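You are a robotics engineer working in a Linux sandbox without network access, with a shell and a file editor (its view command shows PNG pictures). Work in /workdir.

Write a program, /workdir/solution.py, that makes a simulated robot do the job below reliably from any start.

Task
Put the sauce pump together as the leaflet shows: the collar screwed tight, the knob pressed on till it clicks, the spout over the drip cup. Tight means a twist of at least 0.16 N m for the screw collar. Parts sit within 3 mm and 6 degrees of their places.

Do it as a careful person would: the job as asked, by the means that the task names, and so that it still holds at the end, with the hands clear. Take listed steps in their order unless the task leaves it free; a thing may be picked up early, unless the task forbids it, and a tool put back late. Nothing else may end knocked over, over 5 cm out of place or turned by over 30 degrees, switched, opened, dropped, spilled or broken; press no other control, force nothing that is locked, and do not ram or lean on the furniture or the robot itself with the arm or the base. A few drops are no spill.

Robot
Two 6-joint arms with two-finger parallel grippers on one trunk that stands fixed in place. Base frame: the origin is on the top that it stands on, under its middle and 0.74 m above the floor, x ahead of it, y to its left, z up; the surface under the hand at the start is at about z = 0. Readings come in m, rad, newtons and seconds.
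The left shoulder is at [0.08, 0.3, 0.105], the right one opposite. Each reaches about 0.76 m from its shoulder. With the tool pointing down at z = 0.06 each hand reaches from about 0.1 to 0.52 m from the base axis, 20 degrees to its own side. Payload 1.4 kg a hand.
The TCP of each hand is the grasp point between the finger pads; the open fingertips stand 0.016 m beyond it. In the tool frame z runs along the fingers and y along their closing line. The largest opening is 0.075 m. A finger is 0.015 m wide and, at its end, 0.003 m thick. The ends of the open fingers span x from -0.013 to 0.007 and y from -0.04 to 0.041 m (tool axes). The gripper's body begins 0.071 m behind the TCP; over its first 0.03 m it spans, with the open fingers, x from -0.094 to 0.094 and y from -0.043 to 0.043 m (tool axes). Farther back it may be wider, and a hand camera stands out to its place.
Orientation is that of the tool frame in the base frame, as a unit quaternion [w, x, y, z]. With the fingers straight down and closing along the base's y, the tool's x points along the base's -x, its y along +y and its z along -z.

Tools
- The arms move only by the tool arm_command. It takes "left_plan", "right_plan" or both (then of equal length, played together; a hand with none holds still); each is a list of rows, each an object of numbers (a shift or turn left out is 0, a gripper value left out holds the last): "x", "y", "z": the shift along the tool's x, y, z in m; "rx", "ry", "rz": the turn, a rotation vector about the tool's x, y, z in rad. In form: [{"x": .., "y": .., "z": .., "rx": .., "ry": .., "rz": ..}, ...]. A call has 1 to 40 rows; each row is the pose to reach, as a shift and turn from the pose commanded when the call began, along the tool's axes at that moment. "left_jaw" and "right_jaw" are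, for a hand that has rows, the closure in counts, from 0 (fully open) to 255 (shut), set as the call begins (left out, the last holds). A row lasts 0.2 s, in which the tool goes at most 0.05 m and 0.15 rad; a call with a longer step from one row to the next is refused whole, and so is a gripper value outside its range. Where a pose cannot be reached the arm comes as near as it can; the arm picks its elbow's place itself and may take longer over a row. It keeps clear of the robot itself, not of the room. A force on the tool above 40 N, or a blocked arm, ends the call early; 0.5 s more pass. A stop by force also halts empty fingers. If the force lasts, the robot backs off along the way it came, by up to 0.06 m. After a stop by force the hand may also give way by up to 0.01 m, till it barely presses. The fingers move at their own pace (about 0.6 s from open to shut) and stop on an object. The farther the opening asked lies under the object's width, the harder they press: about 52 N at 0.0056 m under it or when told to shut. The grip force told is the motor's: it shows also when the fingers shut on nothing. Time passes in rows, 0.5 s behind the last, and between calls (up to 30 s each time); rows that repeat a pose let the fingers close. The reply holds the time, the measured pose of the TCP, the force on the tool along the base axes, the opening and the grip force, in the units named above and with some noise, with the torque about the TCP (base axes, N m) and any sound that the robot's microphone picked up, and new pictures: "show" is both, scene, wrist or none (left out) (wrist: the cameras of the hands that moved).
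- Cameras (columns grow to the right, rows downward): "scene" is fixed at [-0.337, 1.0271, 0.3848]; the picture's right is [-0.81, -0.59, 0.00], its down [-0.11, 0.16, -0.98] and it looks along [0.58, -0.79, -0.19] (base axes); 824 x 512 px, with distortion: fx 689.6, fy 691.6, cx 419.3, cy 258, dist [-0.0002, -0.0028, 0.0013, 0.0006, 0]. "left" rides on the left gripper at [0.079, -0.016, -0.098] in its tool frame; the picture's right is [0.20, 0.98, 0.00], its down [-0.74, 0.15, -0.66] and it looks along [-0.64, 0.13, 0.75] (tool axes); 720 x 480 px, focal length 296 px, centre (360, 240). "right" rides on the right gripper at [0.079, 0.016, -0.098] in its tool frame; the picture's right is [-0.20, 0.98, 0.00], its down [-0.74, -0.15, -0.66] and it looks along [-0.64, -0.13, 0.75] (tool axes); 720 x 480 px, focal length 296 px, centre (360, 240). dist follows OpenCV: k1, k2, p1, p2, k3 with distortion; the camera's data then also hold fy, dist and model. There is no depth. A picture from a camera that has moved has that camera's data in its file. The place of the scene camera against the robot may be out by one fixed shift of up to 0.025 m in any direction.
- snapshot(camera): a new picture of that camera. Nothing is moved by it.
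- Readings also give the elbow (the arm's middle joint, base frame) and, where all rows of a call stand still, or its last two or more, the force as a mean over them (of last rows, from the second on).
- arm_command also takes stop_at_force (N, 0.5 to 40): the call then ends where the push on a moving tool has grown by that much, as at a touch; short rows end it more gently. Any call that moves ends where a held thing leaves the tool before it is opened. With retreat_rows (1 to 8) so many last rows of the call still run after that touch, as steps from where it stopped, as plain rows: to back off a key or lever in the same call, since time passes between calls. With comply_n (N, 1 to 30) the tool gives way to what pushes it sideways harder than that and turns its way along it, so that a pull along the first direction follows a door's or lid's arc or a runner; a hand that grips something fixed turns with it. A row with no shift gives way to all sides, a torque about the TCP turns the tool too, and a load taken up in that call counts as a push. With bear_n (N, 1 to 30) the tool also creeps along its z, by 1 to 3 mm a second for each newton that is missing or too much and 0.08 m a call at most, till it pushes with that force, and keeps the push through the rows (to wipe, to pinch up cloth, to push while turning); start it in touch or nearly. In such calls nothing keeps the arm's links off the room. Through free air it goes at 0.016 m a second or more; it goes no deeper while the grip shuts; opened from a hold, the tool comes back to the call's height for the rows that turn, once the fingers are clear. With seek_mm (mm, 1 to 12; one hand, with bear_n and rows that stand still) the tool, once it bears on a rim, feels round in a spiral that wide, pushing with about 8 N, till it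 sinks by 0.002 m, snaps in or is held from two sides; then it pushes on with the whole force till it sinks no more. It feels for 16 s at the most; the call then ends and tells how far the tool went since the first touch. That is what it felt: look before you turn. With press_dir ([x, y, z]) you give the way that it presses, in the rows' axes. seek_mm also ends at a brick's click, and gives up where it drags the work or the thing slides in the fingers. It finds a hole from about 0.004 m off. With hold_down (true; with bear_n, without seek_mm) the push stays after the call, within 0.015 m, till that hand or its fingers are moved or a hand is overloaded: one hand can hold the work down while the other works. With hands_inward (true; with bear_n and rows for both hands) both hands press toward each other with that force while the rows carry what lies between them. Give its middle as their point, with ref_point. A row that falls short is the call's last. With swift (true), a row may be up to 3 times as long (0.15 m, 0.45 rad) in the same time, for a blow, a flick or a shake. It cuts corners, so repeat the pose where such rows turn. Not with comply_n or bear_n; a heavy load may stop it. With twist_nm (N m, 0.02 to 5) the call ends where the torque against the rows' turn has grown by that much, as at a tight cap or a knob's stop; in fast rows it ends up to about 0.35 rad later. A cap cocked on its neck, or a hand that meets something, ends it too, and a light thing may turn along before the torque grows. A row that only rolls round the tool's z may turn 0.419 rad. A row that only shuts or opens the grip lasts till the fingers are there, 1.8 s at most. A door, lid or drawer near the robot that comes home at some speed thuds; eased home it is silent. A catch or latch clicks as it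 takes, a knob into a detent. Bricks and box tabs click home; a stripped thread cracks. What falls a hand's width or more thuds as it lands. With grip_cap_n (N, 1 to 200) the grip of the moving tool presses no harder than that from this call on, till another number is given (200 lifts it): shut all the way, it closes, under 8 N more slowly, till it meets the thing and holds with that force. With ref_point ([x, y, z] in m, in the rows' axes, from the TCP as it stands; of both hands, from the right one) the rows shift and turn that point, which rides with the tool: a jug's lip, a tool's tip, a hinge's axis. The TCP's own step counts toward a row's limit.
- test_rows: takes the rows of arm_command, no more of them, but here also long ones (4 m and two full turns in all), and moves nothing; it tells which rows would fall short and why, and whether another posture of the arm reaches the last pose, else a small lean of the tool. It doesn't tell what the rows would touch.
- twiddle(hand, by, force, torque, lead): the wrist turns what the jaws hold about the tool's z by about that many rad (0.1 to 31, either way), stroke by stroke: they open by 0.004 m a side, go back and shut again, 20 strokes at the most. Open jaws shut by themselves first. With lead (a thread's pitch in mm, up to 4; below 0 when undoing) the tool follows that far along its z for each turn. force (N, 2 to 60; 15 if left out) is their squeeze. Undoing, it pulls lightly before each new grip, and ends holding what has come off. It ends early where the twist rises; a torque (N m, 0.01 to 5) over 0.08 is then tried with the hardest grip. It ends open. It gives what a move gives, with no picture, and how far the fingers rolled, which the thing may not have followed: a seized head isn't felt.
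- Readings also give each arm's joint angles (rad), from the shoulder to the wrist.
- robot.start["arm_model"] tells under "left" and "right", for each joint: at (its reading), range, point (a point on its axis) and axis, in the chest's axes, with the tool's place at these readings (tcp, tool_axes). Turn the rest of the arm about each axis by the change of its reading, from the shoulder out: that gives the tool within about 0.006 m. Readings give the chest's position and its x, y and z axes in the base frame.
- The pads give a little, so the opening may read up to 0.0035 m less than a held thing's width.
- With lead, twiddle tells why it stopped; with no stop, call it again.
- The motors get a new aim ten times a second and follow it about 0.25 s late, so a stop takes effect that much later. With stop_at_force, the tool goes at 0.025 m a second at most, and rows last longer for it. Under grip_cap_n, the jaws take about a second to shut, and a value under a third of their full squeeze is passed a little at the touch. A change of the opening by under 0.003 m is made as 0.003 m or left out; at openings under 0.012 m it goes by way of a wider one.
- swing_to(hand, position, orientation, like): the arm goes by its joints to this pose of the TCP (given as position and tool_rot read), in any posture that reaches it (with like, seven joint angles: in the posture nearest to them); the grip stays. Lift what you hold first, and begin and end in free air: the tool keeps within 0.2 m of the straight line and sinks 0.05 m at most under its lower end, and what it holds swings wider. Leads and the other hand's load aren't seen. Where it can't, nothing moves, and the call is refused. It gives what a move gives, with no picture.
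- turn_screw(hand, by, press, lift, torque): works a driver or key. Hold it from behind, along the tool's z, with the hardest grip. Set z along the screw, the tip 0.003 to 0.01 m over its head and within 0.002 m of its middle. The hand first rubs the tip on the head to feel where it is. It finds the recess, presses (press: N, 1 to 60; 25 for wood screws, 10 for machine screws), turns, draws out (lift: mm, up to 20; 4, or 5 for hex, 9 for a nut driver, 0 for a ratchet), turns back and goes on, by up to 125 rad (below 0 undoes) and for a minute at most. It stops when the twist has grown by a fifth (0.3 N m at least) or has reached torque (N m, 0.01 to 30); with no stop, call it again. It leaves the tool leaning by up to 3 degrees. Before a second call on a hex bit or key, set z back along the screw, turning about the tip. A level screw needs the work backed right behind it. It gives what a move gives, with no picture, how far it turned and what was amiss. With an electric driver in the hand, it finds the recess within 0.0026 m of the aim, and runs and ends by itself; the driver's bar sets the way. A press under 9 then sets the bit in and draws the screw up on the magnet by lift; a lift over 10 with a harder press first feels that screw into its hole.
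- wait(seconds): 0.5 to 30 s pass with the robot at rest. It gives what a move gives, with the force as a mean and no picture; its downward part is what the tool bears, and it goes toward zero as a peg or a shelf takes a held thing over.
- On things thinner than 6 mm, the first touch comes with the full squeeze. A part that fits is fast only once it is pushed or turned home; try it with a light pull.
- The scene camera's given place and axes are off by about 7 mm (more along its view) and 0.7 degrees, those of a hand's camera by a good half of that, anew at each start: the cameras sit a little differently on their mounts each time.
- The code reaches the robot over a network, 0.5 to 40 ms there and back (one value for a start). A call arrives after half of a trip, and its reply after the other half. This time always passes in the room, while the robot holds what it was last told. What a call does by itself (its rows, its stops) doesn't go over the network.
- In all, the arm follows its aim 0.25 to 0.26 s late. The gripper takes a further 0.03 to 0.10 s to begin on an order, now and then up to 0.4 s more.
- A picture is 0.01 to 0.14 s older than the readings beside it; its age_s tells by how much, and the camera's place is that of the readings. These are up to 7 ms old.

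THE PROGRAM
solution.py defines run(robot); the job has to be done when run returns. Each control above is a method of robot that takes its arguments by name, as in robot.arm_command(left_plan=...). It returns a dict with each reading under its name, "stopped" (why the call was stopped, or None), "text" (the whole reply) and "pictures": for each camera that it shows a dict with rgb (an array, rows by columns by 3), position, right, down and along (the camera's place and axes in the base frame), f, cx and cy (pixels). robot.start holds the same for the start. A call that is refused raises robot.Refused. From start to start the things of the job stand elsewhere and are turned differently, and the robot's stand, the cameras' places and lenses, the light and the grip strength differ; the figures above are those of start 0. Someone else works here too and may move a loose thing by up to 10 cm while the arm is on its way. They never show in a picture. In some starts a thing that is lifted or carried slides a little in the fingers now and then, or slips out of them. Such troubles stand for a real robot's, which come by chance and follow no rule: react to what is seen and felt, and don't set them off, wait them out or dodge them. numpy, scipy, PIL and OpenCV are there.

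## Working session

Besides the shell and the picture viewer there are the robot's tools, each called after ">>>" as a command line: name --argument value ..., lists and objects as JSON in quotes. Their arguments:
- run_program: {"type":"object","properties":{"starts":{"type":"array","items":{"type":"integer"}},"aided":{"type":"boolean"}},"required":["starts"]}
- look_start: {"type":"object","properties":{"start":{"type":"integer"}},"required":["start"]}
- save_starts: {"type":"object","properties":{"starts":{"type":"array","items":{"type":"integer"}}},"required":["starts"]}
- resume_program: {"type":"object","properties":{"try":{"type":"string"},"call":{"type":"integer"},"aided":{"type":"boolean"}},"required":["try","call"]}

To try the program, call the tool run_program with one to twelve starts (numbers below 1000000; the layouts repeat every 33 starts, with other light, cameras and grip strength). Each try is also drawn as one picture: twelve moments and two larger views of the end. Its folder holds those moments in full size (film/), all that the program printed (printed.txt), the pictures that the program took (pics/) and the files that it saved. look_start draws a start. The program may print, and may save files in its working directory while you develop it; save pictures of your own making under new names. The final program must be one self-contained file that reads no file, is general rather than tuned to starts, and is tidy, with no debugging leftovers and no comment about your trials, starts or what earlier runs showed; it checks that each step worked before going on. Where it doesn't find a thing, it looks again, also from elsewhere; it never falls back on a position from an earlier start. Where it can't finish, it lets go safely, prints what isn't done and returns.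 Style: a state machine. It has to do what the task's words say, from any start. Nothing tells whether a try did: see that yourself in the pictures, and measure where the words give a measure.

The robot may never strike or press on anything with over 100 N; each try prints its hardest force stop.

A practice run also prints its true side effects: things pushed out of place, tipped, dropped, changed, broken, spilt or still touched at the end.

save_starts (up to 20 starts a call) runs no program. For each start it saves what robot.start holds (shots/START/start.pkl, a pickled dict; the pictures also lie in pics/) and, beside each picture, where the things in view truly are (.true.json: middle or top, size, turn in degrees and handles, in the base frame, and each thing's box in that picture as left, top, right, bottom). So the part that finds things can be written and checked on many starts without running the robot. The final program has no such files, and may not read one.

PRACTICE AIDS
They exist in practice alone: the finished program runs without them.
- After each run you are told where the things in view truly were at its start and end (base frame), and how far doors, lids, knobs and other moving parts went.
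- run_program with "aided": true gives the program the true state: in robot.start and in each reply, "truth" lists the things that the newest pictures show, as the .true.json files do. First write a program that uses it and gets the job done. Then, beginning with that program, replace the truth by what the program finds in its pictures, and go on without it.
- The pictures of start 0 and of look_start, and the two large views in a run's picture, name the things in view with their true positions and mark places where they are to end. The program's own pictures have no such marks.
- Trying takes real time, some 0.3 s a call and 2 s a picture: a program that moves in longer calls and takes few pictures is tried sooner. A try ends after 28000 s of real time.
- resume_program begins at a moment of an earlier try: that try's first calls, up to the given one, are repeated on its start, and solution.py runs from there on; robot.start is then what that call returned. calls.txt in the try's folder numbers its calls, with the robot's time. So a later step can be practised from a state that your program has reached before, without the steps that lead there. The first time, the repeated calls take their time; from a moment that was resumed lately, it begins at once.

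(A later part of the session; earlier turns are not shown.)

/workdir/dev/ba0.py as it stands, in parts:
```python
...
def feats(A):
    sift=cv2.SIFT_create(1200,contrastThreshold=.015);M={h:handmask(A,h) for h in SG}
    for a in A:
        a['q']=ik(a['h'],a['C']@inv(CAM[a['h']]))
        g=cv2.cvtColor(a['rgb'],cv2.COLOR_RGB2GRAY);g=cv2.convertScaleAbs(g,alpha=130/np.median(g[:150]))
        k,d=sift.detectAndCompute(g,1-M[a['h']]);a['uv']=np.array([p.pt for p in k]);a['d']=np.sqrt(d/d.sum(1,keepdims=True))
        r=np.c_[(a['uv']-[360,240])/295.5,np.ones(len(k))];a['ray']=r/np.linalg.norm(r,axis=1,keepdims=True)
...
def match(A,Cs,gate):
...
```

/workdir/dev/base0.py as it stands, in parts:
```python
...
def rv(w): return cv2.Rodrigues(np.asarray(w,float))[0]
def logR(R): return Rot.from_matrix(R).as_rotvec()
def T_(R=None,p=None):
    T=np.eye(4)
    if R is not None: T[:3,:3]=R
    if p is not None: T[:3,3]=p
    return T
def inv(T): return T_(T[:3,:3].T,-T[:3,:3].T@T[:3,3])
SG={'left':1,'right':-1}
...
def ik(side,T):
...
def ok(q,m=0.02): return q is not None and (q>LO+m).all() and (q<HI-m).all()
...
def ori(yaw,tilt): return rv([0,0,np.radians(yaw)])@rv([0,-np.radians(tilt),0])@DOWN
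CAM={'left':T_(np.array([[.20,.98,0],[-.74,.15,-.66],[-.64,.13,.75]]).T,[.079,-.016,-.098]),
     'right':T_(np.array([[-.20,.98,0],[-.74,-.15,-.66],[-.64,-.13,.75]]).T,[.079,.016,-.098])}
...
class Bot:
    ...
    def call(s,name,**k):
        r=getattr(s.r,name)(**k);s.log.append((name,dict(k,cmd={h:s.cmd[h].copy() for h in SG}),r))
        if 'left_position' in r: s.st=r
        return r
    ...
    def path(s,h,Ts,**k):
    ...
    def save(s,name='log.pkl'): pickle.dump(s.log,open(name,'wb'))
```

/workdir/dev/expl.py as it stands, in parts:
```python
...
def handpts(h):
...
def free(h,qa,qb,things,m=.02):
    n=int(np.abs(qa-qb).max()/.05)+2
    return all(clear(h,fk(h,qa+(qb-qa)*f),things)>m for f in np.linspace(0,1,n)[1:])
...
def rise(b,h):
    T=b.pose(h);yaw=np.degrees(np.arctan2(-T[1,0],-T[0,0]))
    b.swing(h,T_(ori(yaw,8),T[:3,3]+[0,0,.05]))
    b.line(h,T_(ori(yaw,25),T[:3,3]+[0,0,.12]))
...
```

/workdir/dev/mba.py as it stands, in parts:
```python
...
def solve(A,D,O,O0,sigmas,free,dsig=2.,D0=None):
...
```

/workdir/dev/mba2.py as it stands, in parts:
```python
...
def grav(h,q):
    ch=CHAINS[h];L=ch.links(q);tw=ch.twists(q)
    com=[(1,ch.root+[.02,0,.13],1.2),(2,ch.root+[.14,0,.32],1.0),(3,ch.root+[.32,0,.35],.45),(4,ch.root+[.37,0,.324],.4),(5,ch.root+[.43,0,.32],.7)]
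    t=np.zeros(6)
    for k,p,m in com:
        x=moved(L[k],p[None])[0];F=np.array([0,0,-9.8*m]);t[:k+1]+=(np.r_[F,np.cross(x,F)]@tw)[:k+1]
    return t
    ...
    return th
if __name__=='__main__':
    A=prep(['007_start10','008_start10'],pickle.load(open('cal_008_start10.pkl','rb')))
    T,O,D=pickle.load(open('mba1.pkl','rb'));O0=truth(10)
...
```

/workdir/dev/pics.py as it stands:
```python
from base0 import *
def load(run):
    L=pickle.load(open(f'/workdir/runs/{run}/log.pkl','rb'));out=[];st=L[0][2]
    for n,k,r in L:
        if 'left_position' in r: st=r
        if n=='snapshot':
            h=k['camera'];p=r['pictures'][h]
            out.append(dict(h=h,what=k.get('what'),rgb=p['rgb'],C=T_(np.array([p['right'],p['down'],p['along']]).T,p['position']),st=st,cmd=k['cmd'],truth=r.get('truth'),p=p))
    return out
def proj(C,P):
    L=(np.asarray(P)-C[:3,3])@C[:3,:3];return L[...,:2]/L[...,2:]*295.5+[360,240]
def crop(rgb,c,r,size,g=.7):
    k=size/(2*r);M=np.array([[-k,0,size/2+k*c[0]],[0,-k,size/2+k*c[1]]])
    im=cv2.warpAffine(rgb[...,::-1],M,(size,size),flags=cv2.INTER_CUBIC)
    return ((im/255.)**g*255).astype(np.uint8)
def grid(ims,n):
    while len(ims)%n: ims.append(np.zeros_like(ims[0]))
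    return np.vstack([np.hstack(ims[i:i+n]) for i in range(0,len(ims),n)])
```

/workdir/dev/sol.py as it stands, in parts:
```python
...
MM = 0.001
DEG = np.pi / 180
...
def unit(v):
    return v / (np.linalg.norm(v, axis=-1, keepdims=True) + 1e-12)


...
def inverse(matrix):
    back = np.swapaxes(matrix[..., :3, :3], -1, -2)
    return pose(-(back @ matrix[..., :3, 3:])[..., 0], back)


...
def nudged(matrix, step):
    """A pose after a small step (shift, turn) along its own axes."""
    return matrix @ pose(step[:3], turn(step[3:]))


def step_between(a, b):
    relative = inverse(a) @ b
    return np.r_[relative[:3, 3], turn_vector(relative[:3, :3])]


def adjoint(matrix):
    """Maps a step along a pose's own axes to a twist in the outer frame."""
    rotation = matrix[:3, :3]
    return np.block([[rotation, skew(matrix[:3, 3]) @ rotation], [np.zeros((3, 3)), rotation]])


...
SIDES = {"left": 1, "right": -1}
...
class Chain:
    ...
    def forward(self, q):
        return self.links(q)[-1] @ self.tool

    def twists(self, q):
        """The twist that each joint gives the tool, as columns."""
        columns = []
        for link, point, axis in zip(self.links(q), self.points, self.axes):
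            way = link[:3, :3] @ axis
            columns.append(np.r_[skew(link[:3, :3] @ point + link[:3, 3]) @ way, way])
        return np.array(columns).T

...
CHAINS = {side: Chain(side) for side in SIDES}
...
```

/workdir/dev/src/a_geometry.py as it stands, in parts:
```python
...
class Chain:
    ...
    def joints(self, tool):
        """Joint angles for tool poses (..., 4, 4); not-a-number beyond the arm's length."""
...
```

```bash
cd /workdir/dev; cat > /tmp/s.py <<'E'
import sys;sys.path.insert(0,'/workdir/dev')
from pics import *
A=load('007_start10')
print([(i,a['h'][0],a['what']) for i,a in enumerate(A)])
ims=[((A[i]['rgb'][::-1,::-1,::-1]/255.)**.7*255).astype(np.uint8) for i in (2,16,29,39)]
cv2.imwrite('/tmp/v/a.jpg',grid(ims,2))
E
OMP_NUM_THREADS=1 python /tmp/s.py; python - <<'E'
import pickle
s=pickle.load(open('/workdir/shots/10/start.pkl','rb'))
print(s.keys());print(s['text'][:3000])
E
```

```text
[(0, 'l', 'pump base'), (1, 'l', 'pump base'), (2, 'l', 'pump base'), (3, 'l', 'pump base'), (4, 'l', 'pump base'), (5, 'l', 'pump base'), (6, 'l', 'sauce jar'), (7, 'l', 'sauce jar'), (8, 'l', 'sauce jar'), (9, 'l', 'sauce jar'), (10, 'l', 'sauce jar'), (11, 'l', 'drip cup'), (12, 'l', 'drip cup'), (13, 'l', 'drip cup'), (14, 'l', 'pump lid'), (15, 'l', 'pump lid'), (16, 'l', 'pump lid'), (17, 'l', 'pump lid'), (18, 'l', 'pump lid'), (19, 'l', 'valve ball'), (20, 'l', 'valve ball'), (21, 'l', 'valve ball'), (22, 'l', 'valve ball'), (23, 'l', 'pump spring'), (24, 'l', 'pump spring'), (25, 'l', 'pump spring'), (26, 'l', 'pump spring'), (27, 'l', 'pump spring'), (28, 'r', 'pump base'), (29, 'r', 'pump base'), (30, 'r', 'pump base'), (31, 'r', 'pump base'), (32, 'r', 'pump base'), (33, 'r', 'pump plunger'), (34, 'r', 'portion ring'), (35, 'r', 'portion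 ring'), (36, 'r', 'portion ring'), (37, 'r', 'pump spout'), (38, 'r', 'pump spout'), (39, 'r', 'pump spout'), (40, 'r', 'pump knob'), (41, 'r', 'pump knob'), (42, 'r', 'pump knob'), (43, 'r', 'drying holder'), (44, 'r', 'drying holder'), (45, 'r', 'drying holder'), (46, 'r', 'drying holder')]
dict_keys(['stopped', 'text', 'clock', 'left_position', 'left_tool_rot', 'left_wrist_force', 'left_ft_torque', 'left_opening', 'left_grasp_force', 'left_joint angles', 'left_elbow', 'right_position', 'right_tool_rot', 'right_wrist_force', 'right_ft_torque', 'right_opening', 'right_grasp_force', 'right_joint angles', 'right_elbow', 'chest position', 'chest axes', 'pictures', 'arm_model'])
clock: 0.0
left_position: [0.3997, 0.2965, 0.1285]
left_tool_rot: [0.004, -0.004, 1.0, -0.004]
left_wrist_force: [0.0, 0.4, -0.7]
left_ft_torque: [0.01, -0.01, 0.01]
left_opening: 0.075
left_grasp_force: 0.0
left_joint angles: [0.005, 0.433, 0.0, 1.281, 1.419, 1.562, 0.014]
left_elbow: [0.1912, 0.2991, 0.3451]
right_position: [0.4002, -0.2967, 0.1309]
right_tool_rot: [0.004, 0.004, 1.0, 0.004]
right_wrist_force: [-0.7, 0.9, 0.1]
right_ft_torque: [0.01, -0.02, 0.02]
right_opening: 0.075
right_grasp_force: 0.1
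right_joint angles: [0.003, 0.435, 0.0, 1.269, 1.428, 1.562, 0.014]
right_elbow: [0.1911, -0.2991, 0.3451]
chest position: [0.0, 0.0, 0.1051]
chest axes: [[1.0, 0.0, 0.0], [0.0, 1.0, 0.0], [0.0, 0.0, 1.0]]
```

View /tmp/v/a.jpg

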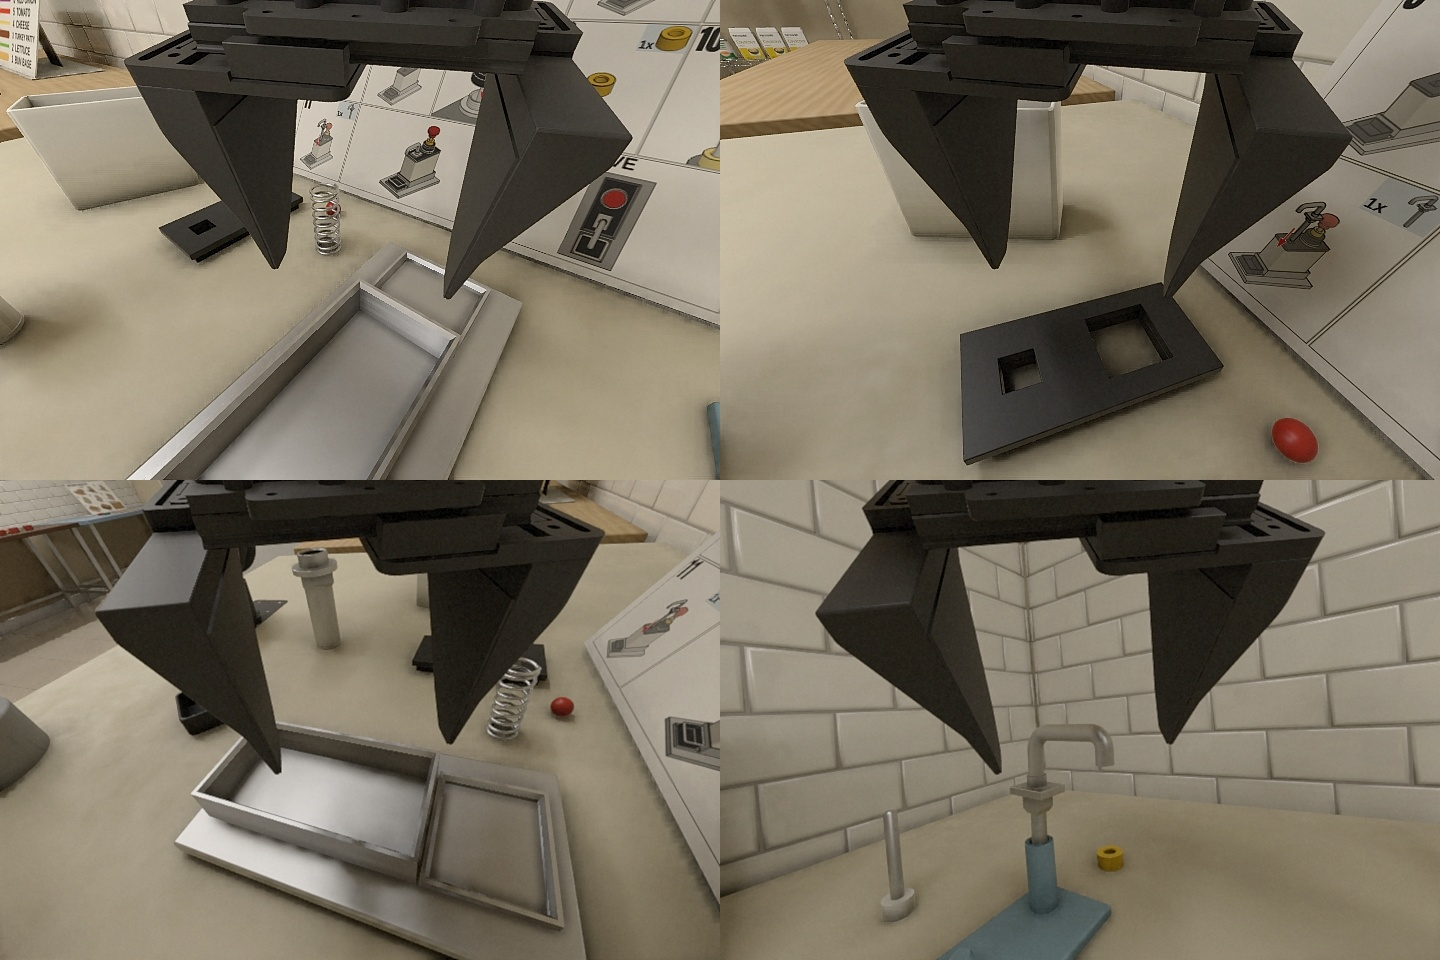

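```bash
cd /workdir; cat > solution.py <<'E'
import sys;sys.path.insert(0,'/workdir/dev')
from expl import *
from pics import proj
def pol(h,az,r,z,tilt,roll=0,side=0):
    s=SG[h];a=np.radians(az*s)
    R=ori(az*s,tilt)@rv([np.radians(side*s),0,0])@rv([0,0,np.radians(roll*s)])
    return T_(R,[.06+r*np.cos(a),.3*s+r*np.sin(a),z])
def look(h,eye,target,pix=(360,110)):
    best=None
    ray=np.array([(pix[0]-360)/295.5,(pix[1]-240)/295.5,1]);ray=CAM[h][:3,:3]@ray/np.linalg.norm(ray)
    d=np.array(target)-eye;d/=np.linalg.norm(d);R0=Rot.align_vectors([d],[ray])[0].as_matrix()
    out=[]
    for a in np.arange(0,6.28,.1):
        R=rv(d*a)@R0;T=T_(R,eye-R@CAM[h][:3,3]);q=ik(h,T)
        if ok(q,.1): out.append((abs(q[5])+abs(q[4]-1.57),a,T,q))
    return min(out) if out else None
def run(robot):
    b=Bot(robot);things=robot.start['truth'];rng=np.random.default_rng(1)
    for h in SG: rise(b,h)
    for h in SG: b.joints(h,ik(h,pol(h,0,.25,.27,28)));b.joints(h,ik(h,pol(h,60,.25,.27,28)))
    def snap(h,what):
        b.call('snapshot',camera=h);b.log[-1][1]['what']=what
    for h in SG:
        b.joints(h,ik(h,pol(h,0,.25,.27,28)))
        q0=ik(h,pol(h,-25,.27,.235,22))
        for j in range(6):
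            for d in (60,25,0,-25,-60,-25,0,25):
                q=q0.copy();q[j]+=d*1e-3*(1 if j>2 else .5);b.joints(h,q,hold=4);snap(h,'j%d'%j)
        n=0
        while n<40:
            T=pol(h,rng.uniform(-50,0),rng.uniform(.2,.46),rng.uniform(.2,.3),rng.uniform(12,50),rng.uniform(-70,70),rng.uniform(-20,20));q=ik(h,T)
            if not ok(q,.1) or not free(h,ik(h,b.cmd[h]),q,things,.04): continue
            if b.call('test_rows',**{h+'_plan':[dict(zip(('x','y','z','rx','ry','rz'),map(float,np.r_[(inv(b.cmd[h])@T)[:3,3],logR((inv(b.cmd[h])@T)[:3,:3])])))]}).get(h+' hand would fall short'): 
                print('short',b.log[-1][2].get(h+' hand would fall short'))
            b.joints(h,q,hold=4);snap(h,'rand');n+=1
        b.joints(h,ik(h,pol(h,0,.25,.27,28)));b.joints(h,ik(h,pol(h,60,.25,.27,28)))
    b.save()
E
python - <<'E'
import pickle
L=pickle.load(open('/workdir/runs/007_start10/log.pkl','rb'))
print({n for n,k,r in L})
import glob
for f in glob.glob('/workdir/runs/00[456]*/printed.txt'):
    t=open(f).read()
    i=t.find('would fall short')
    if i>0: print(f,t[i-200:i+600])
E
```

```text
{'snapshot', 'swing_to', 'start', 'arm_command', 'wait'}
```

```bash
cd /workdir; tail -22 solution.py
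```

```text
    return min(out) if out else None
def run(robot):
    b=Bot(robot);things=robot.start['truth'];rng=np.random.default_rng(1)
    for h in SG: rise(b,h)
    for h in SG: b.joints(h,ik(h,pol(h,0,.25,.27,28)));b.joints(h,ik(h,pol(h,60,.25,.27,28)))
    def snap(h,what):
        b.call('snapshot',camera=h);b.log[-1][1]['what']=what
    for h in SG:
        b.joints(h,ik(h,pol(h,0,.25,.27,28)))
        q0=ik(h,pol(h,-25,.27,.235,22))
        for j in range(6):
            for d in (60,25,0,-25,-60,-25,0,25):
                q=q0.copy();q[j]+=d*1e-3*(1 if j>2 else .5);b.joints(h,q,hold=4);snap(h,'j%d'%j)
        n=0
        while n<40:
            T=pol(h,rng.uniform(-50,0),rng.uniform(.2,.46),rng.uniform(.2,.3),rng.uniform(12,50),rng.uniform(-70,70),rng.uniform(-20,20));q=ik(h,T)
            if not ok(q,.1) or not free(h,ik(h,b.cmd[h]),q,things,.04): continue
            if b.call('test_rows',**{h+'_plan':[dict(zip(('x','y','z','rx','ry','rz'),map(float,np.r_[(inv(b.cmd[h])@T)[:3,3],logR((inv(b.cmd[h])@T)[:3,:3])])))]}).get(h+' hand would fall short'): 
                print('short',b.log[-1][2].get(h+' hand would fall short'))
            b.joints(h,q,hold=4);snap(h,'rand');n+=1
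        b.joints(h,ik(h,pol(h,0,.25,.27,28)));b.joints(h,ik(h,pol(h,60,.25,.27,28)))
    b.save()
```

>>> run_program --starts '[10]' --aided true

```text
start 10: the program ran to its end; ended at 422 s after 446 calls; force stops 0; side effects: none; picture: runs/009_start10/film.png
truly, at the start (base frame, m): pump base middle [0.342, 0.039, 0.019], turned 88.0 degrees; sauce jar middle [0.378, 0.386, 0.05], turned -114.0 degrees; drip cup middle [0.166, 0.113, 0.01], turned -132.0 degrees; pump lid middle [0.399, 0.233, 0.007], turned -94.0 degrees; pump barrel middle [0.225, 0.257, 0.052], turned 118.0 degrees; valve ball middle [0.464, 0.165, 0.008], turned 14.0 degrees; pump spring middle [0.42, 0.135, 0.031], turned -14.0 degrees; pump plunger middle [0.519, -0.239, 0.043], turned 122.0 degrees; portion ring middle [0.398, -0.38, 0.007], turned -154.0 degrees; pump spout middle [0.38, -0.292, 0.077], turned -94.0 degrees; screw collar middle [0.135, -0.235, 0.009], turned -93.0 degrees; pump knob middle [0.178, -0.098, 0.014], turned -76.0 degrees; drying holder middle [0.401, -0.218, 0.029], turned -92.0 degrees; leaflet middle [0.602, 0.073, 0.133], turned -89.0 degrees
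truly, at the end (base frame, m): pump base middle [0.342, 0.039, 0.019], turned 88.0 degrees; sauce jar middle [0.378, 0.386, 0.05], turned -114.0 degrees; drip cup middle [0.166, 0.113, 0.01], turned -132.0 degrees; pump lid middle [0.399, 0.233, 0.007], turned -94.0 degrees; pump barrel middle [0.225, 0.257, 0.052], turned 118.0 degrees; valve ball middle [0.464, 0.165, 0.008], turned 14.0 degrees; pump spring middle [0.42, 0.135, 0.031], turned -14.0 degrees; pump plunger middle [0.519, -0.239, 0.043], turned 122.0 degrees; portion ring middle [0.398, -0.38, 0.007], turned -154.0 degrees; pump spout middle [0.38, -0.292, 0.077], turned -94.0 degrees; screw collar middle [0.135, -0.235, 0.009], turned -93.0 degrees; pump knob middle [0.178, -0.098, 0.014], turned -76.0 degrees; drying holder middle [0.401, -0.218, 0.029], turned -92.0 degrees
```

```bash
cd /workdir/dev; head -c 600 ../runs/009_start10/printed.txt; cat > fba.py <<'E'
# free-camera bundle adjustment on SIFT tracks
import sys,pickle,time
import pics,ba0
from sol import *
import scipy.sparse as sp
from scipy.sparse.csgraph import connected_components
np.set_printoptions(precision=2,suppress=True,linewidth=170)
def tracks(A,M):
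    off=np.cumsum([0]+[len(a['uv']) for a in A]);I=np.concatenate([off[i]+a for i,j,a,b in M]);J=np.concatenate([off[j]+b for i,j,a,b in M])
    n,lab=connected_components(sp.coo_matrix((np.ones(len(I)),(I,J)),shape=(off[-1],)*2),directed=False)
    ci=np.repeat(np.arange(len(A)),np.diff(off));uv=np.concatenate([a['uv'] for a in A])
    k=np.bincount(lab)[lab]>=5;ci,uv,pi=ci[k],uv[k],np.unique(lab[k],return_inverse=True)[1]
    return ci,pi,uv
def triang(C,ci,pi,uv):
    r=unit(np.einsum('nij,nj->ni',C[ci,:3,:3],np.c_[(uv-[359.5,239.5])/295.5,np.ones(len(uv))]));o=C[ci,:3,3];w=np.ones(len(uv))
    for it in range(8):
        P=(np.eye(3)-r[:,:,None]*r[:,None])*w[:,None,None];H=np.zeros((pi.max()+1,3,3));g=np.zeros((pi.max()+1,3))
        np.add.at(H,pi,P);np.add.at(g,pi,np.einsum('nij,nj->ni',P,o));X=np.linalg.solve(H+1e-9*np.eye(3),g[...,None])[...,0]
        e=np.linalg.norm(unit(X[pi]-o)-r,axis=1)*295;w=1/(1+(e/3)**2)+1e-4
    return X,e
def ba(C,C0,K,X,ci,pi,uv,arm,scales,sig=(.003,.01)):
    n=len(C);N=6*n+8
    for s in scales:
        R=C[ci,:3,:3];L=np.einsum('nji,nj->ni',R,X[pi]-C[ci,:3,3]);x=L[:,:2]/L[:,2:];k=K[arm[ci]];r2=(x*x).sum(1,keepdims=True)
        r=uv-(x*(1+k[:,1:2]*r2)*k[:,:1]+k[:,2:]);e=np.linalg.norm(r,axis=1);w=1/(1+(e/s)**2)**2/.3**2*(L[:,2]>.03)
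        D=np.zeros((len(L),2,3));D[:,0,0]=D[:,1,1]=1;D[:,:,2]=-x;D*=(295.5/L[:,2])[:,None,None]
        Jp=D@R.transpose(0,2,1);Jc=np.concatenate([-D,np.cross(D,L[:,None]),x[...,None],(x*r2*295.5)[...,None],np.tile(np.eye(2),(len(L),1,1))],2)
        sw=np.sqrt(w)[:,None,None];Jp*=sw;Jc*=sw;rr=(r*sw[:,:,0]).ravel();rows=np.arange(2*len(L)).reshape(-1,2,1)
        cols=np.c_[6*ci[:,None]+np.arange(6),6*n+4*arm[ci][:,None]+np.arange(4)]
        Sc=sp.csr_matrix((Jc.ravel(),(np.broadcast_to(rows,Jc.shape).ravel(),np.broadcast_to(cols[:,None],Jc.shape).ravel())),shape=(2*len(L),N))
        Sp=sp.csr_matrix((Jp.ravel(),(np.broadcast_to(rows,Jp.shape).ravel(),np.broadcast_to((3*pi[:,None]+np.arange(3))[:,None],Jp.shape).ravel())),shape=(2*len(L),3*len(X)))
        Hp=np.zeros((len(X),3,3));np.add.at(Hp,pi,Jp.transpose(0,2,1)@Jp);Hi=sp.block_diag(list(np.linalg.inv(Hp+100*np.eye(3))),format='csr')
        W=Sc.T@Sp;Hc=(Sc.T@Sc).toarray();H=Hc-(W@Hi@W.T).toarray();gp=Sp.T@rr;g=Sc.T@rr-W@(Hi@gp)
        ps=np.r_[np.tile([sig[0]]*3+[sig[1]]*3,n),np.tile([3,.02,3,3],2)];pr=np.r_[np.concatenate([step_between(a,b) for a,b in zip(C,C0)]),(np.array([295.5,0,359.5,239.5])-K).ravel()]
        d=np.linalg.solve(H+np.diag(ps**-2.),g+pr/ps**2)
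        X+=(Hi@(gp-W.T@d)).reshape(-1,3);K+=d[6*n:].reshape(2,4)
        for i in range(n): C[i]=nudged(C[i],d[6*i:6*i+6])
    print('res',np.percentile(e,[25,50,75,90]),'K',K.round(4).tolist())
    return [Hc[6*i:6*i+6,6*i:6*i+6] for i in range(n)]
if __name__=='__main__':
    A=pics.load('009_start10');t=time.time();ba0.feats(A)
    x=pickle.load(open('cal_008_start10.pkl','rb'));C=[ba0.cam(a,x[:12] if a['h']=='left' else x[12:]) for a in A]
    rng=np.random.default_rng(0);M=[]
    for i in range(len(A)):
        for j in set(rng.integers(0,len(A),14))|{i-1}:
            if j>=0 and j!=i:
                Cj=C[j].copy()
                m=ba0.match([A[j],A[i]],[Cj,C[i]],8);M+=[(i,j,a,b) for _,_,a,b in m]
    ci,pi,uv=tracks(A,M);print(time.time()-t,len(ci),pi.max());C=np.array(C);C0=C.copy();X,e=triang(C,ci,pi,uv)
    good=(np.linalg.norm(X,axis=1)<2)[pi]&(e<15);ci,pi,uv=ci[good],pi[good],uv[good]-.25
    arm=np.array([a['h']=='right' for a in A]).astype(int);K=np.array([[295.5,0,359.5,239.5]]*2)
    H=ba(C,C0,K,X,ci,pi,uv,arm,(5,5,3,3,2,1.5,1,1,.7,.7,.7,.7))
    pickle.dump(dict(A=[{k:a[k] for k in('h','q','what','cmd','st','C')} for a in A],C=C,H=H,K=K,X=X,ci=ci,pi=pi,uv=uv,arm=arm),open('fba.pkl','wb'))
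E
OMP_NUM_THREADS=2 python fba.py
```

```text
18.86377787590027 39958 1326
res [0.15 0.31 0.91 4.26] K [[295.5082, -0.0006, 359.5766, 239.7563], [295.5235, -0.0007, 359.6311, 239.548]]
```

```bash
cd /workdir/dev; cat > kin1.py <<'E'
import pickle
from sol import *
from mba2 import grav
from scipy.optimize import least_squares
np.set_printoptions(precision=2,suppress=True,linewidth=170)
F=pickle.load(open('fba.pkl','rb'));A=F['A']
for a,c,H in zip(A,F['C'],F['H']):
    a['T']=c;a['H']=H;ch=CHAINS[a['h']];a['q']=ch.joints(a['C']@inverse(ch.camera));a['tau']=grav(a['h'],a['q']);a['lag']=ch.joints(a['cmd'][a['h']])-a['q']
def model(a,th,G):
    ch=CHAINS[a['h']];q=a['q']+th[:6]+th[12:18]*a['tau']+th[18:24]*np.tanh(a['lag']/.002)
    T=nudged(ch.forward(q)@ch.camera,th[6:12]);T=nudged(np.eye(4),G[:6])@T;T[:3,3]*=1+G[6];return T
for name,sig in (('offsets',[.04]*6+[.004]*3+[.008]*3+[1e-7]*12),('flex',[.04]*6+[.004]*3+[.008]*3+[.02]*6+[1e-7]*6),('play',[.04]*6+[.004]*3+[.008]*3+[.02]*6+[.02]*6)):
  sig=np.array(sig)
  for h in SIDES:
    B=[a for a in A if a['h']==h]
    W=[np.linalg.cholesky(np.linalg.inv(np.linalg.inv(a['H']+np.eye(6))+np.diag([.0002]*3+[.0005]*3)**2)).T for a in B]
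    r=least_squares(lambda th:np.concatenate([w@step_between(a['T'],model(a,th*np.r_[sig,[.01]*7],th[24:]*.01)) for a,w in zip(B,W)]+[th]),np.zeros(31),loss='cauchy')
    th=r.x*np.r_[sig,[.01]*7];d=np.array([step_between(model(a,th,th[24:]),a['T']) for a in B]);k=np.array([a['what']=='rand' for a in B])
    print(name,h,'off',th[:6]/DEG,'mount',th[6:9]/MM,th[9:12]/DEG,'\n  flex',th[12:18]*1e3,'play',th[18:24]*1e3,'G',th[24:]*1e3,'\n  rand',np.median(np.abs(d[k]),0)*1e3,'j',np.median(np.abs(d[~k]),0)*1e3)
    if name=='flex' and h=='left':
        for a,e in list(zip(B,d))[:48]:
            j=int(a['what'][1]);print(a['what'],'q %.1f lag %.1f'%(a['q'][j]*1e3,a['lag'][j]*1e3),e*1e3,np.linalg.solve(CHAINS[h].twists(a['q']),adjoint(a['T'])@e)*1e3)
E
OMP_NUM_THREADS=1 python kin1.py
```

```text
offsets left off [ 0.63  0.19  0.37  1.27  0.37 -2.68] mount [-0.32  0.8   0.96] [-0.62  0.06  0.13] 
  flex [-0.  0.  0.  0.  0. -0.] play [ 0. -0. -0. -0. -0. -0.] G [ 0.07  0.32 -1.3   2.12  7.19 -0.65 -4.35] 
  rand [0.45 0.43 0.23 1.44 1.93 1.6 ] j [0.35 0.17 0.19 0.75 0.92 1.21]
offsets right off [-1.01  0.85  0.34  3.48 -1.55  0.28] mount [1.67 0.76 0.87] [0.09 0.28 0.16] 
  flex [-0.  0.  0.  0.  0. -0.] play [ 0.  0. -0. -0. -0. -0.] G [ 1.95  0.12 -5.45 -1.85 -1.25 -0.35 -0.6 ] 
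  rand [0.46 0.47 0.32 1.89 2.17 1.95] j [0.29 0.26 0.15 0.44 1.39 0.88]
flex left off [ 0.61 -0.26  0.84  0.83  0.43 -2.71] mount [-0.3   0.17  2.89] [-0.52  0.07  0.14] 
  flex [-0.    0.89  0.63  3.46 13.02 82.12] play [ 0. -0.  0. -0. -0. -0.] G [ 0.06 -1.02  1.58 -1.37  3.47 -0.7  -3.09] 
  rand [0.33 0.29 0.19 0.93 1.65 0.98] j [0.32 0.2  0.19 0.64 0.91 1.32]
j0 q 459.8 lag 6.6 [ 0.25  0.14 -0.19 -0.33  1.38 -0.14] [-1.21 -0.29 -0.72  0.83  0.57 -0.14]
j0 q 442.3 lag 6.5 [-0.55 -0.12  0.02 -0.95 -1.03  2.05] [ 3.53 -0.35  0.37 -0.88  1.93  1.04]
j0 q 431.9 lag 4.4 [-0.48  0.49 -0.12  1.55 -0.7   1.5 ] [ 2.61  2.53 -4.03  3.1   1.13  0.84]
j0 q 421.6 lag 2.2 [-0.65  0.31 -0.3   1.73 -1.18  1.37] [ 3.38  1.73 -3.04  3.02  0.94  1.35]
j0 q 402.6 lag 3.8 [-0.62  0.01 -0.01  0.43 -0.32  1.74] [ 3.46  0.77 -0.78  0.57  2.05  1.68]
j0 q 418.7 lag 5.1 [ 0.43 -0.02  0.02 -0.33  3.44 -0.37] [-2.27 -0.4   0.48 -0.07  1.61  0.36]
j0 q 432.3 lag 4.0 [ 0.17  0.66 -0.23  1.17  3.95 -0.46] [-1.58  2.17 -4.51  3.88  1.98  1.4 ]
j0 q 446.5 lag 2.4 [ 0.3   0.15  0.25  0.89  3.58 -0.8 ] [-2.21  1.39 -0.92  0.72  1.29  0.84]
j1 q -76.7 lag 1.3 [-0.91 -0.04 -0.36 -0.64 -1.84  1.4 ] [ 4.67 -0.68 -0.43  0.42  1.18  2.12]
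j1 q -84.5 lag -8.4 [-0.48 -0.02  0.04  0.81 -2.09  2.02] [ 3.15  0.86 -0.51  0.42  0.67  0.06]
j1 q -97.7 lag -7.6 [ 0.18  0.13  0.34  1.35  0.41 -0.94] [-1.54  1.75 -0.88  0.41 -1.04 -0.43]
j1 q -112.5 lag -5.4 [-0.41 -0.03  0.01  0.2  -1.    1.77] [ 2.76  0.41 -0.3   0.14  1.36  0.55]
j1 q -127.9 lag -7.4 [-0.51 -0.8   0.22 -0.59 -1.35  1.98] [ 3.7  -1.94  4.94 -3.55  1.76  1.02]
j1 q -121.5 lag 3.6 [ 0.   -0.74 -0.19 -2.64 -1.57  0.69] [ 1.08 -4.24  5.37 -3.85  0.04 -0.55]
j1 q -108.0 lag 2.7 [-0.01  0.25 -0.22 -0.08 -0.08  0.53] [ 0.35  0.29 -1.69  1.37  0.41 -0.13]
j1 q -95.5 lag 2.7 [-0.61  0.27 -0.35  0.54 -0.26  1.39] [ 3.19  0.83 -2.54  2.34  1.74  1.74]
j2 q 1502.4 lag 7.0 [-0.41  0.24  0.25  0.25 -0.08  1.29] [ 2.13  1.81 -1.98  0.53  1.44  0.96]
j2 q 1489.7 lag 2.2 [-0.67  0.68  0.09  2.53  1.12  1.75] [ 3.07  4.35 -5.67  4.11  2.67  2.25]
j2 q 1476.6 lag 2.7 [ 0.19 -0.33 -0.13 -0.22  2.11 -2.03] [-1.9  -1.74  2.55 -1.   -0.33  1.14]
j2 q 1468.3 lag -1.5 [ 0.08 -0.9   0.24 -1.19 -0.73  1.55] [ 0.98 -2.92  6.22 -4.39  0.96 -0.76]
j2 q 1457.6 lag -8.2 [-0.02 -0.35  0.14  0.51 -0.16 -0.1 ] [ 0.13 -0.52  2.24 -1.25 -0.21  0.1 ]
j2 q 1470.2 lag -3.4 [-0.2  -0.92  0.24 -1.13 -1.07  1.36] [ 2.04 -2.8   6.13 -4.43  0.97  0.15]
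j2 q 1478.5 lag 0.8 [-0.46  0.2  -0.27  1.08 -0.11  1.25] [ 2.52  0.97 -2.01  2.21  1.46  1.31]
j2 q 1482.2 lag 9.6 [-0.34  0.34 -0.1  -0.41 -0.61  0.61] [ 1.68  0.88 -2.47  1.18  0.59  0.71]
j3 q 1440.4 lag 3.2 [ 0.21 -0.07  0.24 -0.77  1.42 -1.49] [-1.87 -0.32  0.92 -1.35 -0.34  0.28]
j3 q 1423.6 lag -15.0 [ 0.51 -0.57  0.14 -1.58  0.09 -0.95] [-2.34 -2.76  4.51 -3.39 -1.08 -1.43]
j3 q 1397.3 lag -13.6 [ 0.16  0.09  0.17  0.65  0.25 -1.04] [-1.38  0.84 -0.49  0.21 -1.06 -0.32]
j3 q 1372.2 lag -13.5 [ 0.3  -0.07  0.08 -0.12  0.33 -1.27] [-1.94 -0.38  0.81 -0.63 -1.28 -0.6 ]
j3 q 1342.6 lag -19.0 [-0.06  0.17 -0.38  1.06  0.96 -0.81] [-0.3   0.18 -1.32  2.2  -0.06  0.97]
j3 q 1353.5 lag 5.2 [-0.62 -0.21 -0.19 -0.45 -0.7   0.18] [ 2.8  -1.03  1.08 -0.56  0.77  1.98]
j3 q 1378.9 lag 4.8 [ 0.14 -0.02 -0.35 -1.13 -0.46 -0.33] [-0.5  -1.63  0.5  -0.08 -0.58 -0.52]
j3 q 1402.3 lag 6.4 [-0.28  0.43 -0.04  0.06  1.69 -1.08] [ 0.15  1.43 -2.99  1.69  0.65  2.05]
j4 q 1626.0 lag 4.8 [ 0.08  0.02 -0.41 -0.1   0.84 -1.49] [-1.01 -1.12 -0.01  0.92 -0.65  0.73]
j4 q 1602.3 lag -6.5 [-0.54 -0.08 -0.33 -0.02  0.24  2.62] [ 3.82 -0.43 -0.11  0.91  3.23  1.7 ]
j4 q 1575.8 lag -5.0 [-0.34  0.01 -0.28 -0.66  0.05  2.  ] [ 2.64 -0.58 -0.39  0.53  2.36  0.94]
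j4 q 1554.4 lag -8.6 [ 0.3  -0.38  0.11 -1.46  0.94  1.97] [ 0.04 -1.73  2.83 -2.24  2.19 -0.88]
j4 q 1520.3 lag -9.5 [ 0.48  0.24  0.17 -0.3   3.48  0.86] [-1.93  0.91 -1.25  0.6   2.53 -0.26]
j4 q 1540.6 lag 5.2 [ 0.04  0.2   0.29  1.63  0.67 -1.7 ] [-1.44  2.06 -1.4   0.89 -1.33  0.37]
j4 q 1559.4 lag 11.4 [-0.63 -0.15 -0.2  -0.73 -1.71 -0.05] [ 2.82 -1.05  0.7  -0.59 -0.19  1.57]
j4 q 1589.2 lag 6.6 [ 0.06  0.13  0.2   0.93 -0.06 -0.78] [-0.88  1.28 -0.92  0.45 -1.   -0.24]
j5 q 50.4 lag 9.6 [ 0.17  0.21 -0.29 -0.58  1.03  2.6 ] [ 0.76 -0.05 -1.58  1.56  2.8  -0.65]
j5 q 32.5 lag -7.5 [-0.44 -0.07 -0.12  0.13 -0.1   2.15] [ 3.07  0.15 -0.25  0.49  2.37  1.15]
j5 q 6.8 lag -6.8 [-0.45  0.36 -0.05  0.96  1.62  0.87] [ 1.96  1.98 -3.05  2.3   2.36  2.2 ]
j5 q -9.1 lag -15.9 [-0.16  0.14  0.16  0.49  1.4   0.38] [ 0.58  1.23 -1.16  0.59  1.45  1.15]
j5 q -47.5 lag -12.5 [-0.16  0.5   0.06  1.14  1.18 -0.25] [ 0.2   2.48 -3.66  2.38  0.71  1.14]
j5 q -32.7 lag 7.7 [ 0.08 -0.   -0.14 -0.12 -0.13  2.12] [ 0.95 -0.3  -0.08  0.42  1.6  -0.83]
j5 q -12.7 lag 12.7 [-0.34 -0.02 -0.15 -0.54  0.05  3.07] [ 3.18 -0.26 -0.24  0.27  3.21  0.61]
j5 q 12.5 lag 12.5 [-0.41  0.41 -0.2  -0.21 -0.88  3.66] [ 3.71  1.34 -3.37  2.13  3.02  0.07]
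flex right off [-1.    0.73  0.16  3.28 -1.57  0.34] mount [ 1.91 -0.59  2.86] [0.2  0.27 0.15] 
  flex [  0.     0.51   0.97   4.16  13.45 137.45] play [ 0. -0.  0. -0. -0. -0.] G [ 2.76 -0.9  -2.97 -1.03 -5.43 -0.21 -2.56] 
  rand [0.45 0.42 0.21 1.45 2.05 0.73] j [0.33 0.26 0.16 0.55 1.23 0.85]
play left off [ 0.65 -0.42  0.78  0.88  0.49 -2.7 ] mount [-0.44  0.36  2.85] [-0.51  0.08  0.16] 
  flex [-0.    1.08  1.08  2.68 10.72  9.83] play [ 0.73 -0.45 -0.12 -0.25 -0.77 -0.94] G [ 0.51 -1.26  1.49 -2.07  3.45 -0.89 -3.05] 
  rand [0.4  0.35 0.22 1.03 1.98 0.83] j [0.26 0.19 0.15 0.66 0.49 0.92]
play right off [-0.89  0.8   0.06  3.32 -1.45  0.34] mount [ 1.6  -0.16  2.47] [0.17 0.32 0.18] 
  flex [-0.    0.33  0.78  4.5  11.54 36.76] play [ 1.46 -0.24 -0.16 -0.4  -1.1  -1.05] G [ 1.79 -0.16 -4.15 -0.86 -3.48 -0.34 -0.42] 
  rand [0.38 0.43 0.22 1.05 2.07 0.62] j [0.31 0.27 0.13 0.51 0.82 0.88]
```

```bash
cd /workdir
python - <<'E'
s=open('/workdir/solution.py').read()
i=s.index("    for h in SG:\n        b.joints(h,ik(h,pol(h,0,.25,.27,28)))\n        q0")
s=s[:i]+'''    b.joints('left',ik('left',pol('left',0,.25,.27,28)));b.joints('right',ik('right',pol('right',0,.25,.27,28)))
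    b.joints('left',ik('left',pol('left',-45,.27,.29,35)))
    for eye,Ls in (([.22,-.13,.36],[(-45,.27,.25,25,r) for r in (0,30,60,90,-30,-60,-90)]+[(-50,.3,.32,60,r) for r in (0,60,110,-60,-110)]+[(-70,.3,.34,90,r) for r in (0,90,-90)]+[(0,.27,.25,25,r) for r in (0,60,-60,110)]+[(20,.3,.33,70,0)]),):
        V=pol('right',-45,.3,.43,78)
        print(ik('right',V));b.joints('right',ik('right',pol('right',-20,.3,.43,78)));b.joints('right',ik('right',V),hold=3)
        for args in Ls:
            T=pol('left',*args);q=ik('left',T)
            P=handpts('left')@T[:3,:3].T+T[:3,3];Q=handpts('right')@V[:3,:3].T+V[:3,3]
            d=np.linalg.norm(P[:,None]-Q,axis=2).min()
            print(args,ok(q),d,proj(V@CAM['right'],T[:3,3]))
            if ok(q) and d>.04: b.joints('left',q,hold=4);snap('right','hand');snap('scene','hand')
    b.save()
'''
open('/workdir/solution.py','w').write(s)
E
cat > /tmp/s.py <<'E'
import sys;sys.path.insert(0,'/workdir');sys.path.insert(0,'/workdir/dev')
from solution import *
V=pol('right',-45,.3,.43,78);print(ik('right',V),V[:3,3],(V@CAM['right'])[:3,3])
for args in [(-45,.27,.25,25,r) for r in (0,30,60,90,-30,-60,-90)]+[(-50,.3,.32,60,r) for r in (0,60,110,-60,-110)]+[(-70,.3,.34,90,r) for r in (0,90,-90)]+[(0,.27,.25,25,r) for r in (0,60,-60,110)]+[(20,.3,.33,70,0)]:
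    T=pol('left',*args);q=ik('left',T)
    P=handpts('left')@T[:3,:3].T+T[:3,3];Q=handpts('right')@V[:3,:3].T+V[:3,3]
    print(args,ok(q),np.linalg.norm(P[:,None]-Q,axis=2).min().round(3),proj(V@CAM['right'],T[:3,3]).round(),proj(V@CAM['right'],T[:3,3]-.15*T[:3,2]).round())
E
python /tmp/s.py
```

```text
[ 0.7854 -0.4709  1.4716  0.7795  1.5708 -0.    ] [ 0.2721 -0.0879  0.43  ] [ 0.1814 -0.156   0.3731]
(-45, 0.27, 0.25, 25, 0) True 0.095 [ 637. -312.] [694.  25.]
(-45, 0.27, 0.25, 25, 30) True 0.092 [ 637. -312.] [694.  25.]
(-45, 0.27, 0.25, 25, 60) True 0.1 [ 637. -312.] [694.  25.]
(-45, 0.27, 0.25, 25, 90) True 0.102 [ 637. -312.] [694.  25.]
(-45, 0.27, 0.25, 25, -30) True 0.109 [ 637. -312.] [694.  25.]
(-45, 0.27, 0.25, 25, -60) True 0.131 [ 637. -312.] [694.  25.]
(-45, 0.27, 0.25, 25, -90) True 0.134 [ 637. -312.] [694.  25.]
(-50, 0.3, 0.32, 60, 0) True 0.091 [577. -99.] [785.  24.]
(-50, 0.3, 0.32, 60, 60) True 0.094 [577. -99.] [785.  24.]
(-50, 0.3, 0.32, 60, 110) True 0.102 [577. -99.] [785.  24.]
(-50, 0.3, 0.32, 60, -60) True 0.105 [577. -99.] [785.  24.]
(-50, 0.3, 0.32, 60, -110) True 0.12 [577. -99.] [785.  24.]
(-70, 0.3, 0.34, 90, 0) True 0.102 [ 987. -249.] [1155. -218.]
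(-70, 0.3, 0.34, 90, 90) True 0.085 [ 987. -249.] [1155. -218.]
(-70, 0.3, 0.34, 90, -90) True 0.085 [ 987. -249.] [1155. -218.]
(0, 0.27, 0.25, 25, 0) True 0.294 [ 574. -120.] [627.  31.]
(0, 0.27, 0.25, 25, 60) True 0.245 [ 574. -120.] [627.  31.]
(0, 0.27, 0.25, 25, -60) True 0.268 [ 574. -120.] [627.  31.]
(0, 0.27, 0.25, 25, 110) True 0.239 [ 574. -120.] [627.  31.]
(20, 0.3, 0.33, 70, 0) True 0.352 [581. -12.] [717.   6.]
```

```bash
cd /workdir; cat > /tmp/s.py <<'E'
import sys;sys.path.insert(0,'/workdir');sys.path.insert(0,'/workdir/dev')
from solution import *
Ls=[(-35,.27,.26,22,r) for r in (0,30,60,90,115,-30,-60,-90,-115)]+[(-40,.3,.32,60,r) for r in (0,60,110,-60,-110)]+[(0,.27,.25,25,r) for r in (0,60,-60,110)]
TL=[pol('left',*a) for a in Ls];PL=[handpts('left')@T[:3,:3].T+T[:3,3] for T in TL]
best=[]
for az in range(-75,-20,5):
 for r in (.24,.28,.32):
  for z in (.26,.3,.34):
   for t in (50,60,70,80):
    V=pol('right',az,r,z,t)
    if not ok(ik('right',V),.1): continue
    Q=handpts('right')@V[:3,:3].T+V[:3,3]
    d=min(np.linalg.norm(P[:,None]-Q,axis=2).min() for P in PL)
    if d<.05: continue
    uv=np.concatenate([proj(V@CAM['right'],P[:48]) for P in PL]);f=((uv[:,0]>0)&(uv[:,0]<720)&(uv[:,1]>0)&(uv[:,1]<200)).mean()
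    best.append((round(f-d,3),f,d,az,r,z,t))
for b in sorted(best)[-5:]: print(b)
E
python /tmp/s.py
```

```text
(np.float64(0.875), np.float64(0.9513888888888888), np.float64(0.07611949690394094), -75, 0.28, 0.34, 80)
(np.float64(0.877), np.float64(0.9629629629629629), np.float64(0.08619357381157297), -50, 0.28, 0.34, 70)
(np.float64(0.878), np.float64(0.9560185185185185), np.float64(0.07801827048388874), -55, 0.28, 0.34, 70)
(np.float64(0.882), np.float64(0.9548611111111112), np.float64(0.07331301980232499), -65, 0.28, 0.34, 80)
(np.float64(0.893), np.float64(0.9675925925925926), np.float64(0.07503719416318282), -70, 0.28, 0.34, 80)
```

```bash
cd /workdir; python - <<'E'
s=open('/workdir/solution.py').read()
i=s.index("    b.joints('left',ik('left',pol('left',-45,.27,.29,35)))")
s=s[:i]+'''    Ls=[(0,.27,.25,25,r) for r in (110,60,0,-60)]+[(-35,.27,.26,22,r) for r in (-115,-90,-60,-30,0,30,60,90,115)]+[(-40,.3,.32,60,r) for r in (110,60,0,-60,-110)]
    b.joints('right',ik('right',pol('right',0,.28,.34,70)));b.joints('right',ik('right',pol('right',-55,.28,.34,70)),hold=3)
    for args in Ls:
        b.joints('left',ik('left',pol('left',*args)),hold=4);snap('right','hand')
    for args in [(-35,.27,.26,22,r) for r in (-90,0,90)]:
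        b.joints('left',ik('left',pol('left',*args)),hold=4,left_jaw=255);snap('right','hand')
    b.save()
'''
open('/workdir/solution.py','w').write(s)
E
```

```text
(no output)
```

>>> run_program --starts '[10]' --aided true

```text
start 10: the program ran to its end; ended at 77 s after 54 calls; force stops 0; side effects: none; picture: runs/010_start10/film.png
truly, at the start (base frame, m): pump base middle [0.342, 0.039, 0.019], turned 88.0 degrees; sauce jar middle [0.378, 0.386, 0.05], turned -114.0 degrees; drip cup middle [0.166, 0.113, 0.01], turned -132.0 degrees; pump lid middle [0.399, 0.233, 0.007], turned -94.0 degrees; pump barrel middle [0.225, 0.257, 0.052], turned 118.0 degrees; valve ball middle [0.464, 0.165, 0.008], turned 14.0 degrees; pump spring middle [0.42, 0.135, 0.031], turned -14.0 degrees; pump plunger middle [0.519, -0.239, 0.043], turned 122.0 degrees; portion ring middle [0.398, -0.38, 0.007], turned -154.0 degrees; pump spout middle [0.38, -0.292, 0.077], turned -94.0 degrees; screw collar middle [0.135, -0.235, 0.009], turned -93.0 degrees; pump knob middle [0.178, -0.098, 0.014], turned -76.0 degrees; drying holder middle [0.401, -0.218, 0.029], turned -92.0 degrees; leaflet middle [0.602, 0.073, 0.133], turned -89.0 degrees
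truly, at the end (base frame, m): pump base middle [0.342, 0.039, 0.019], turned 88.0 degrees; sauce jar middle [0.378, 0.386, 0.05], turned -114.0 degrees; drip cup middle [0.166, 0.113, 0.01], turned -132.0 degrees; pump lid middle [0.399, 0.233, 0.007], turned -94.0 degrees; valve ball middle [0.464, 0.165, 0.008], turned 14.0 degrees; pump spring middle [0.42, 0.135, 0.031], turned -14.0 degrees; pump plunger middle [0.519, -0.239, 0.043], turned 122.0 degrees; portion ring middle [0.398, -0.38, 0.007], turned -154.0 degrees; pump spout middle [0.38, -0.292, 0.077], turned -94.0 degrees; screw collar middle [0.135, -0.235, 0.009], turned -93.0 degrees; pump knob middle [0.178, -0.098, 0.014], turned -76.0 degrees; leaflet middle [0.602, 0.073, 0.133], turned -89.0 degrees; drying holder middle [0.401, -0.218, 0.029], turned -92.0 degrees
```

```bash
cd /workdir/dev; cat > hand0.py <<'E'
import pics,pickle
from sol import *
TH={'left':np.r_[np.array([.63,.19,.37,1.27,.37,-2.68])*DEG,np.array([-.32,.8,.96])*MM,np.array([-.62,.06,.13])*DEG],'right':np.r_[np.array([-1.01,.85,.34,3.48,-1.55,.28])*DEG,np.array([1.67,.76,.87])*MM,np.array([.09,.28,.16])*DEG]}
A=pics.load('010_start10')
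for a in A:
    ch=CHAINS['right'];a['T']=nudged(ch.forward(ch.joints(a['C']@inverse(ch.camera))+TH['right'][:6])@ch.camera,TH['right'][6:])
    a['ql']=np.delete(a['st']['left_joint angles'],2)+TH['left'][:6];a['L']=CHAINS['left'].forward(a['ql']);a['rel']=inverse(a['L'])@a['T']
if __name__=='__main__':
    cv2.imwrite('/tmp/v/a.jpg',pics.grid([pics.crop(A[i]['rgb'],pics.proj(A[i]['rel'],[0,0,-.07]),110,400,.5) for i in (4,5,6,8,10,11,12,14,15,18,19,20)],4))
E
python hand0.py
```

```text
(no output)
```

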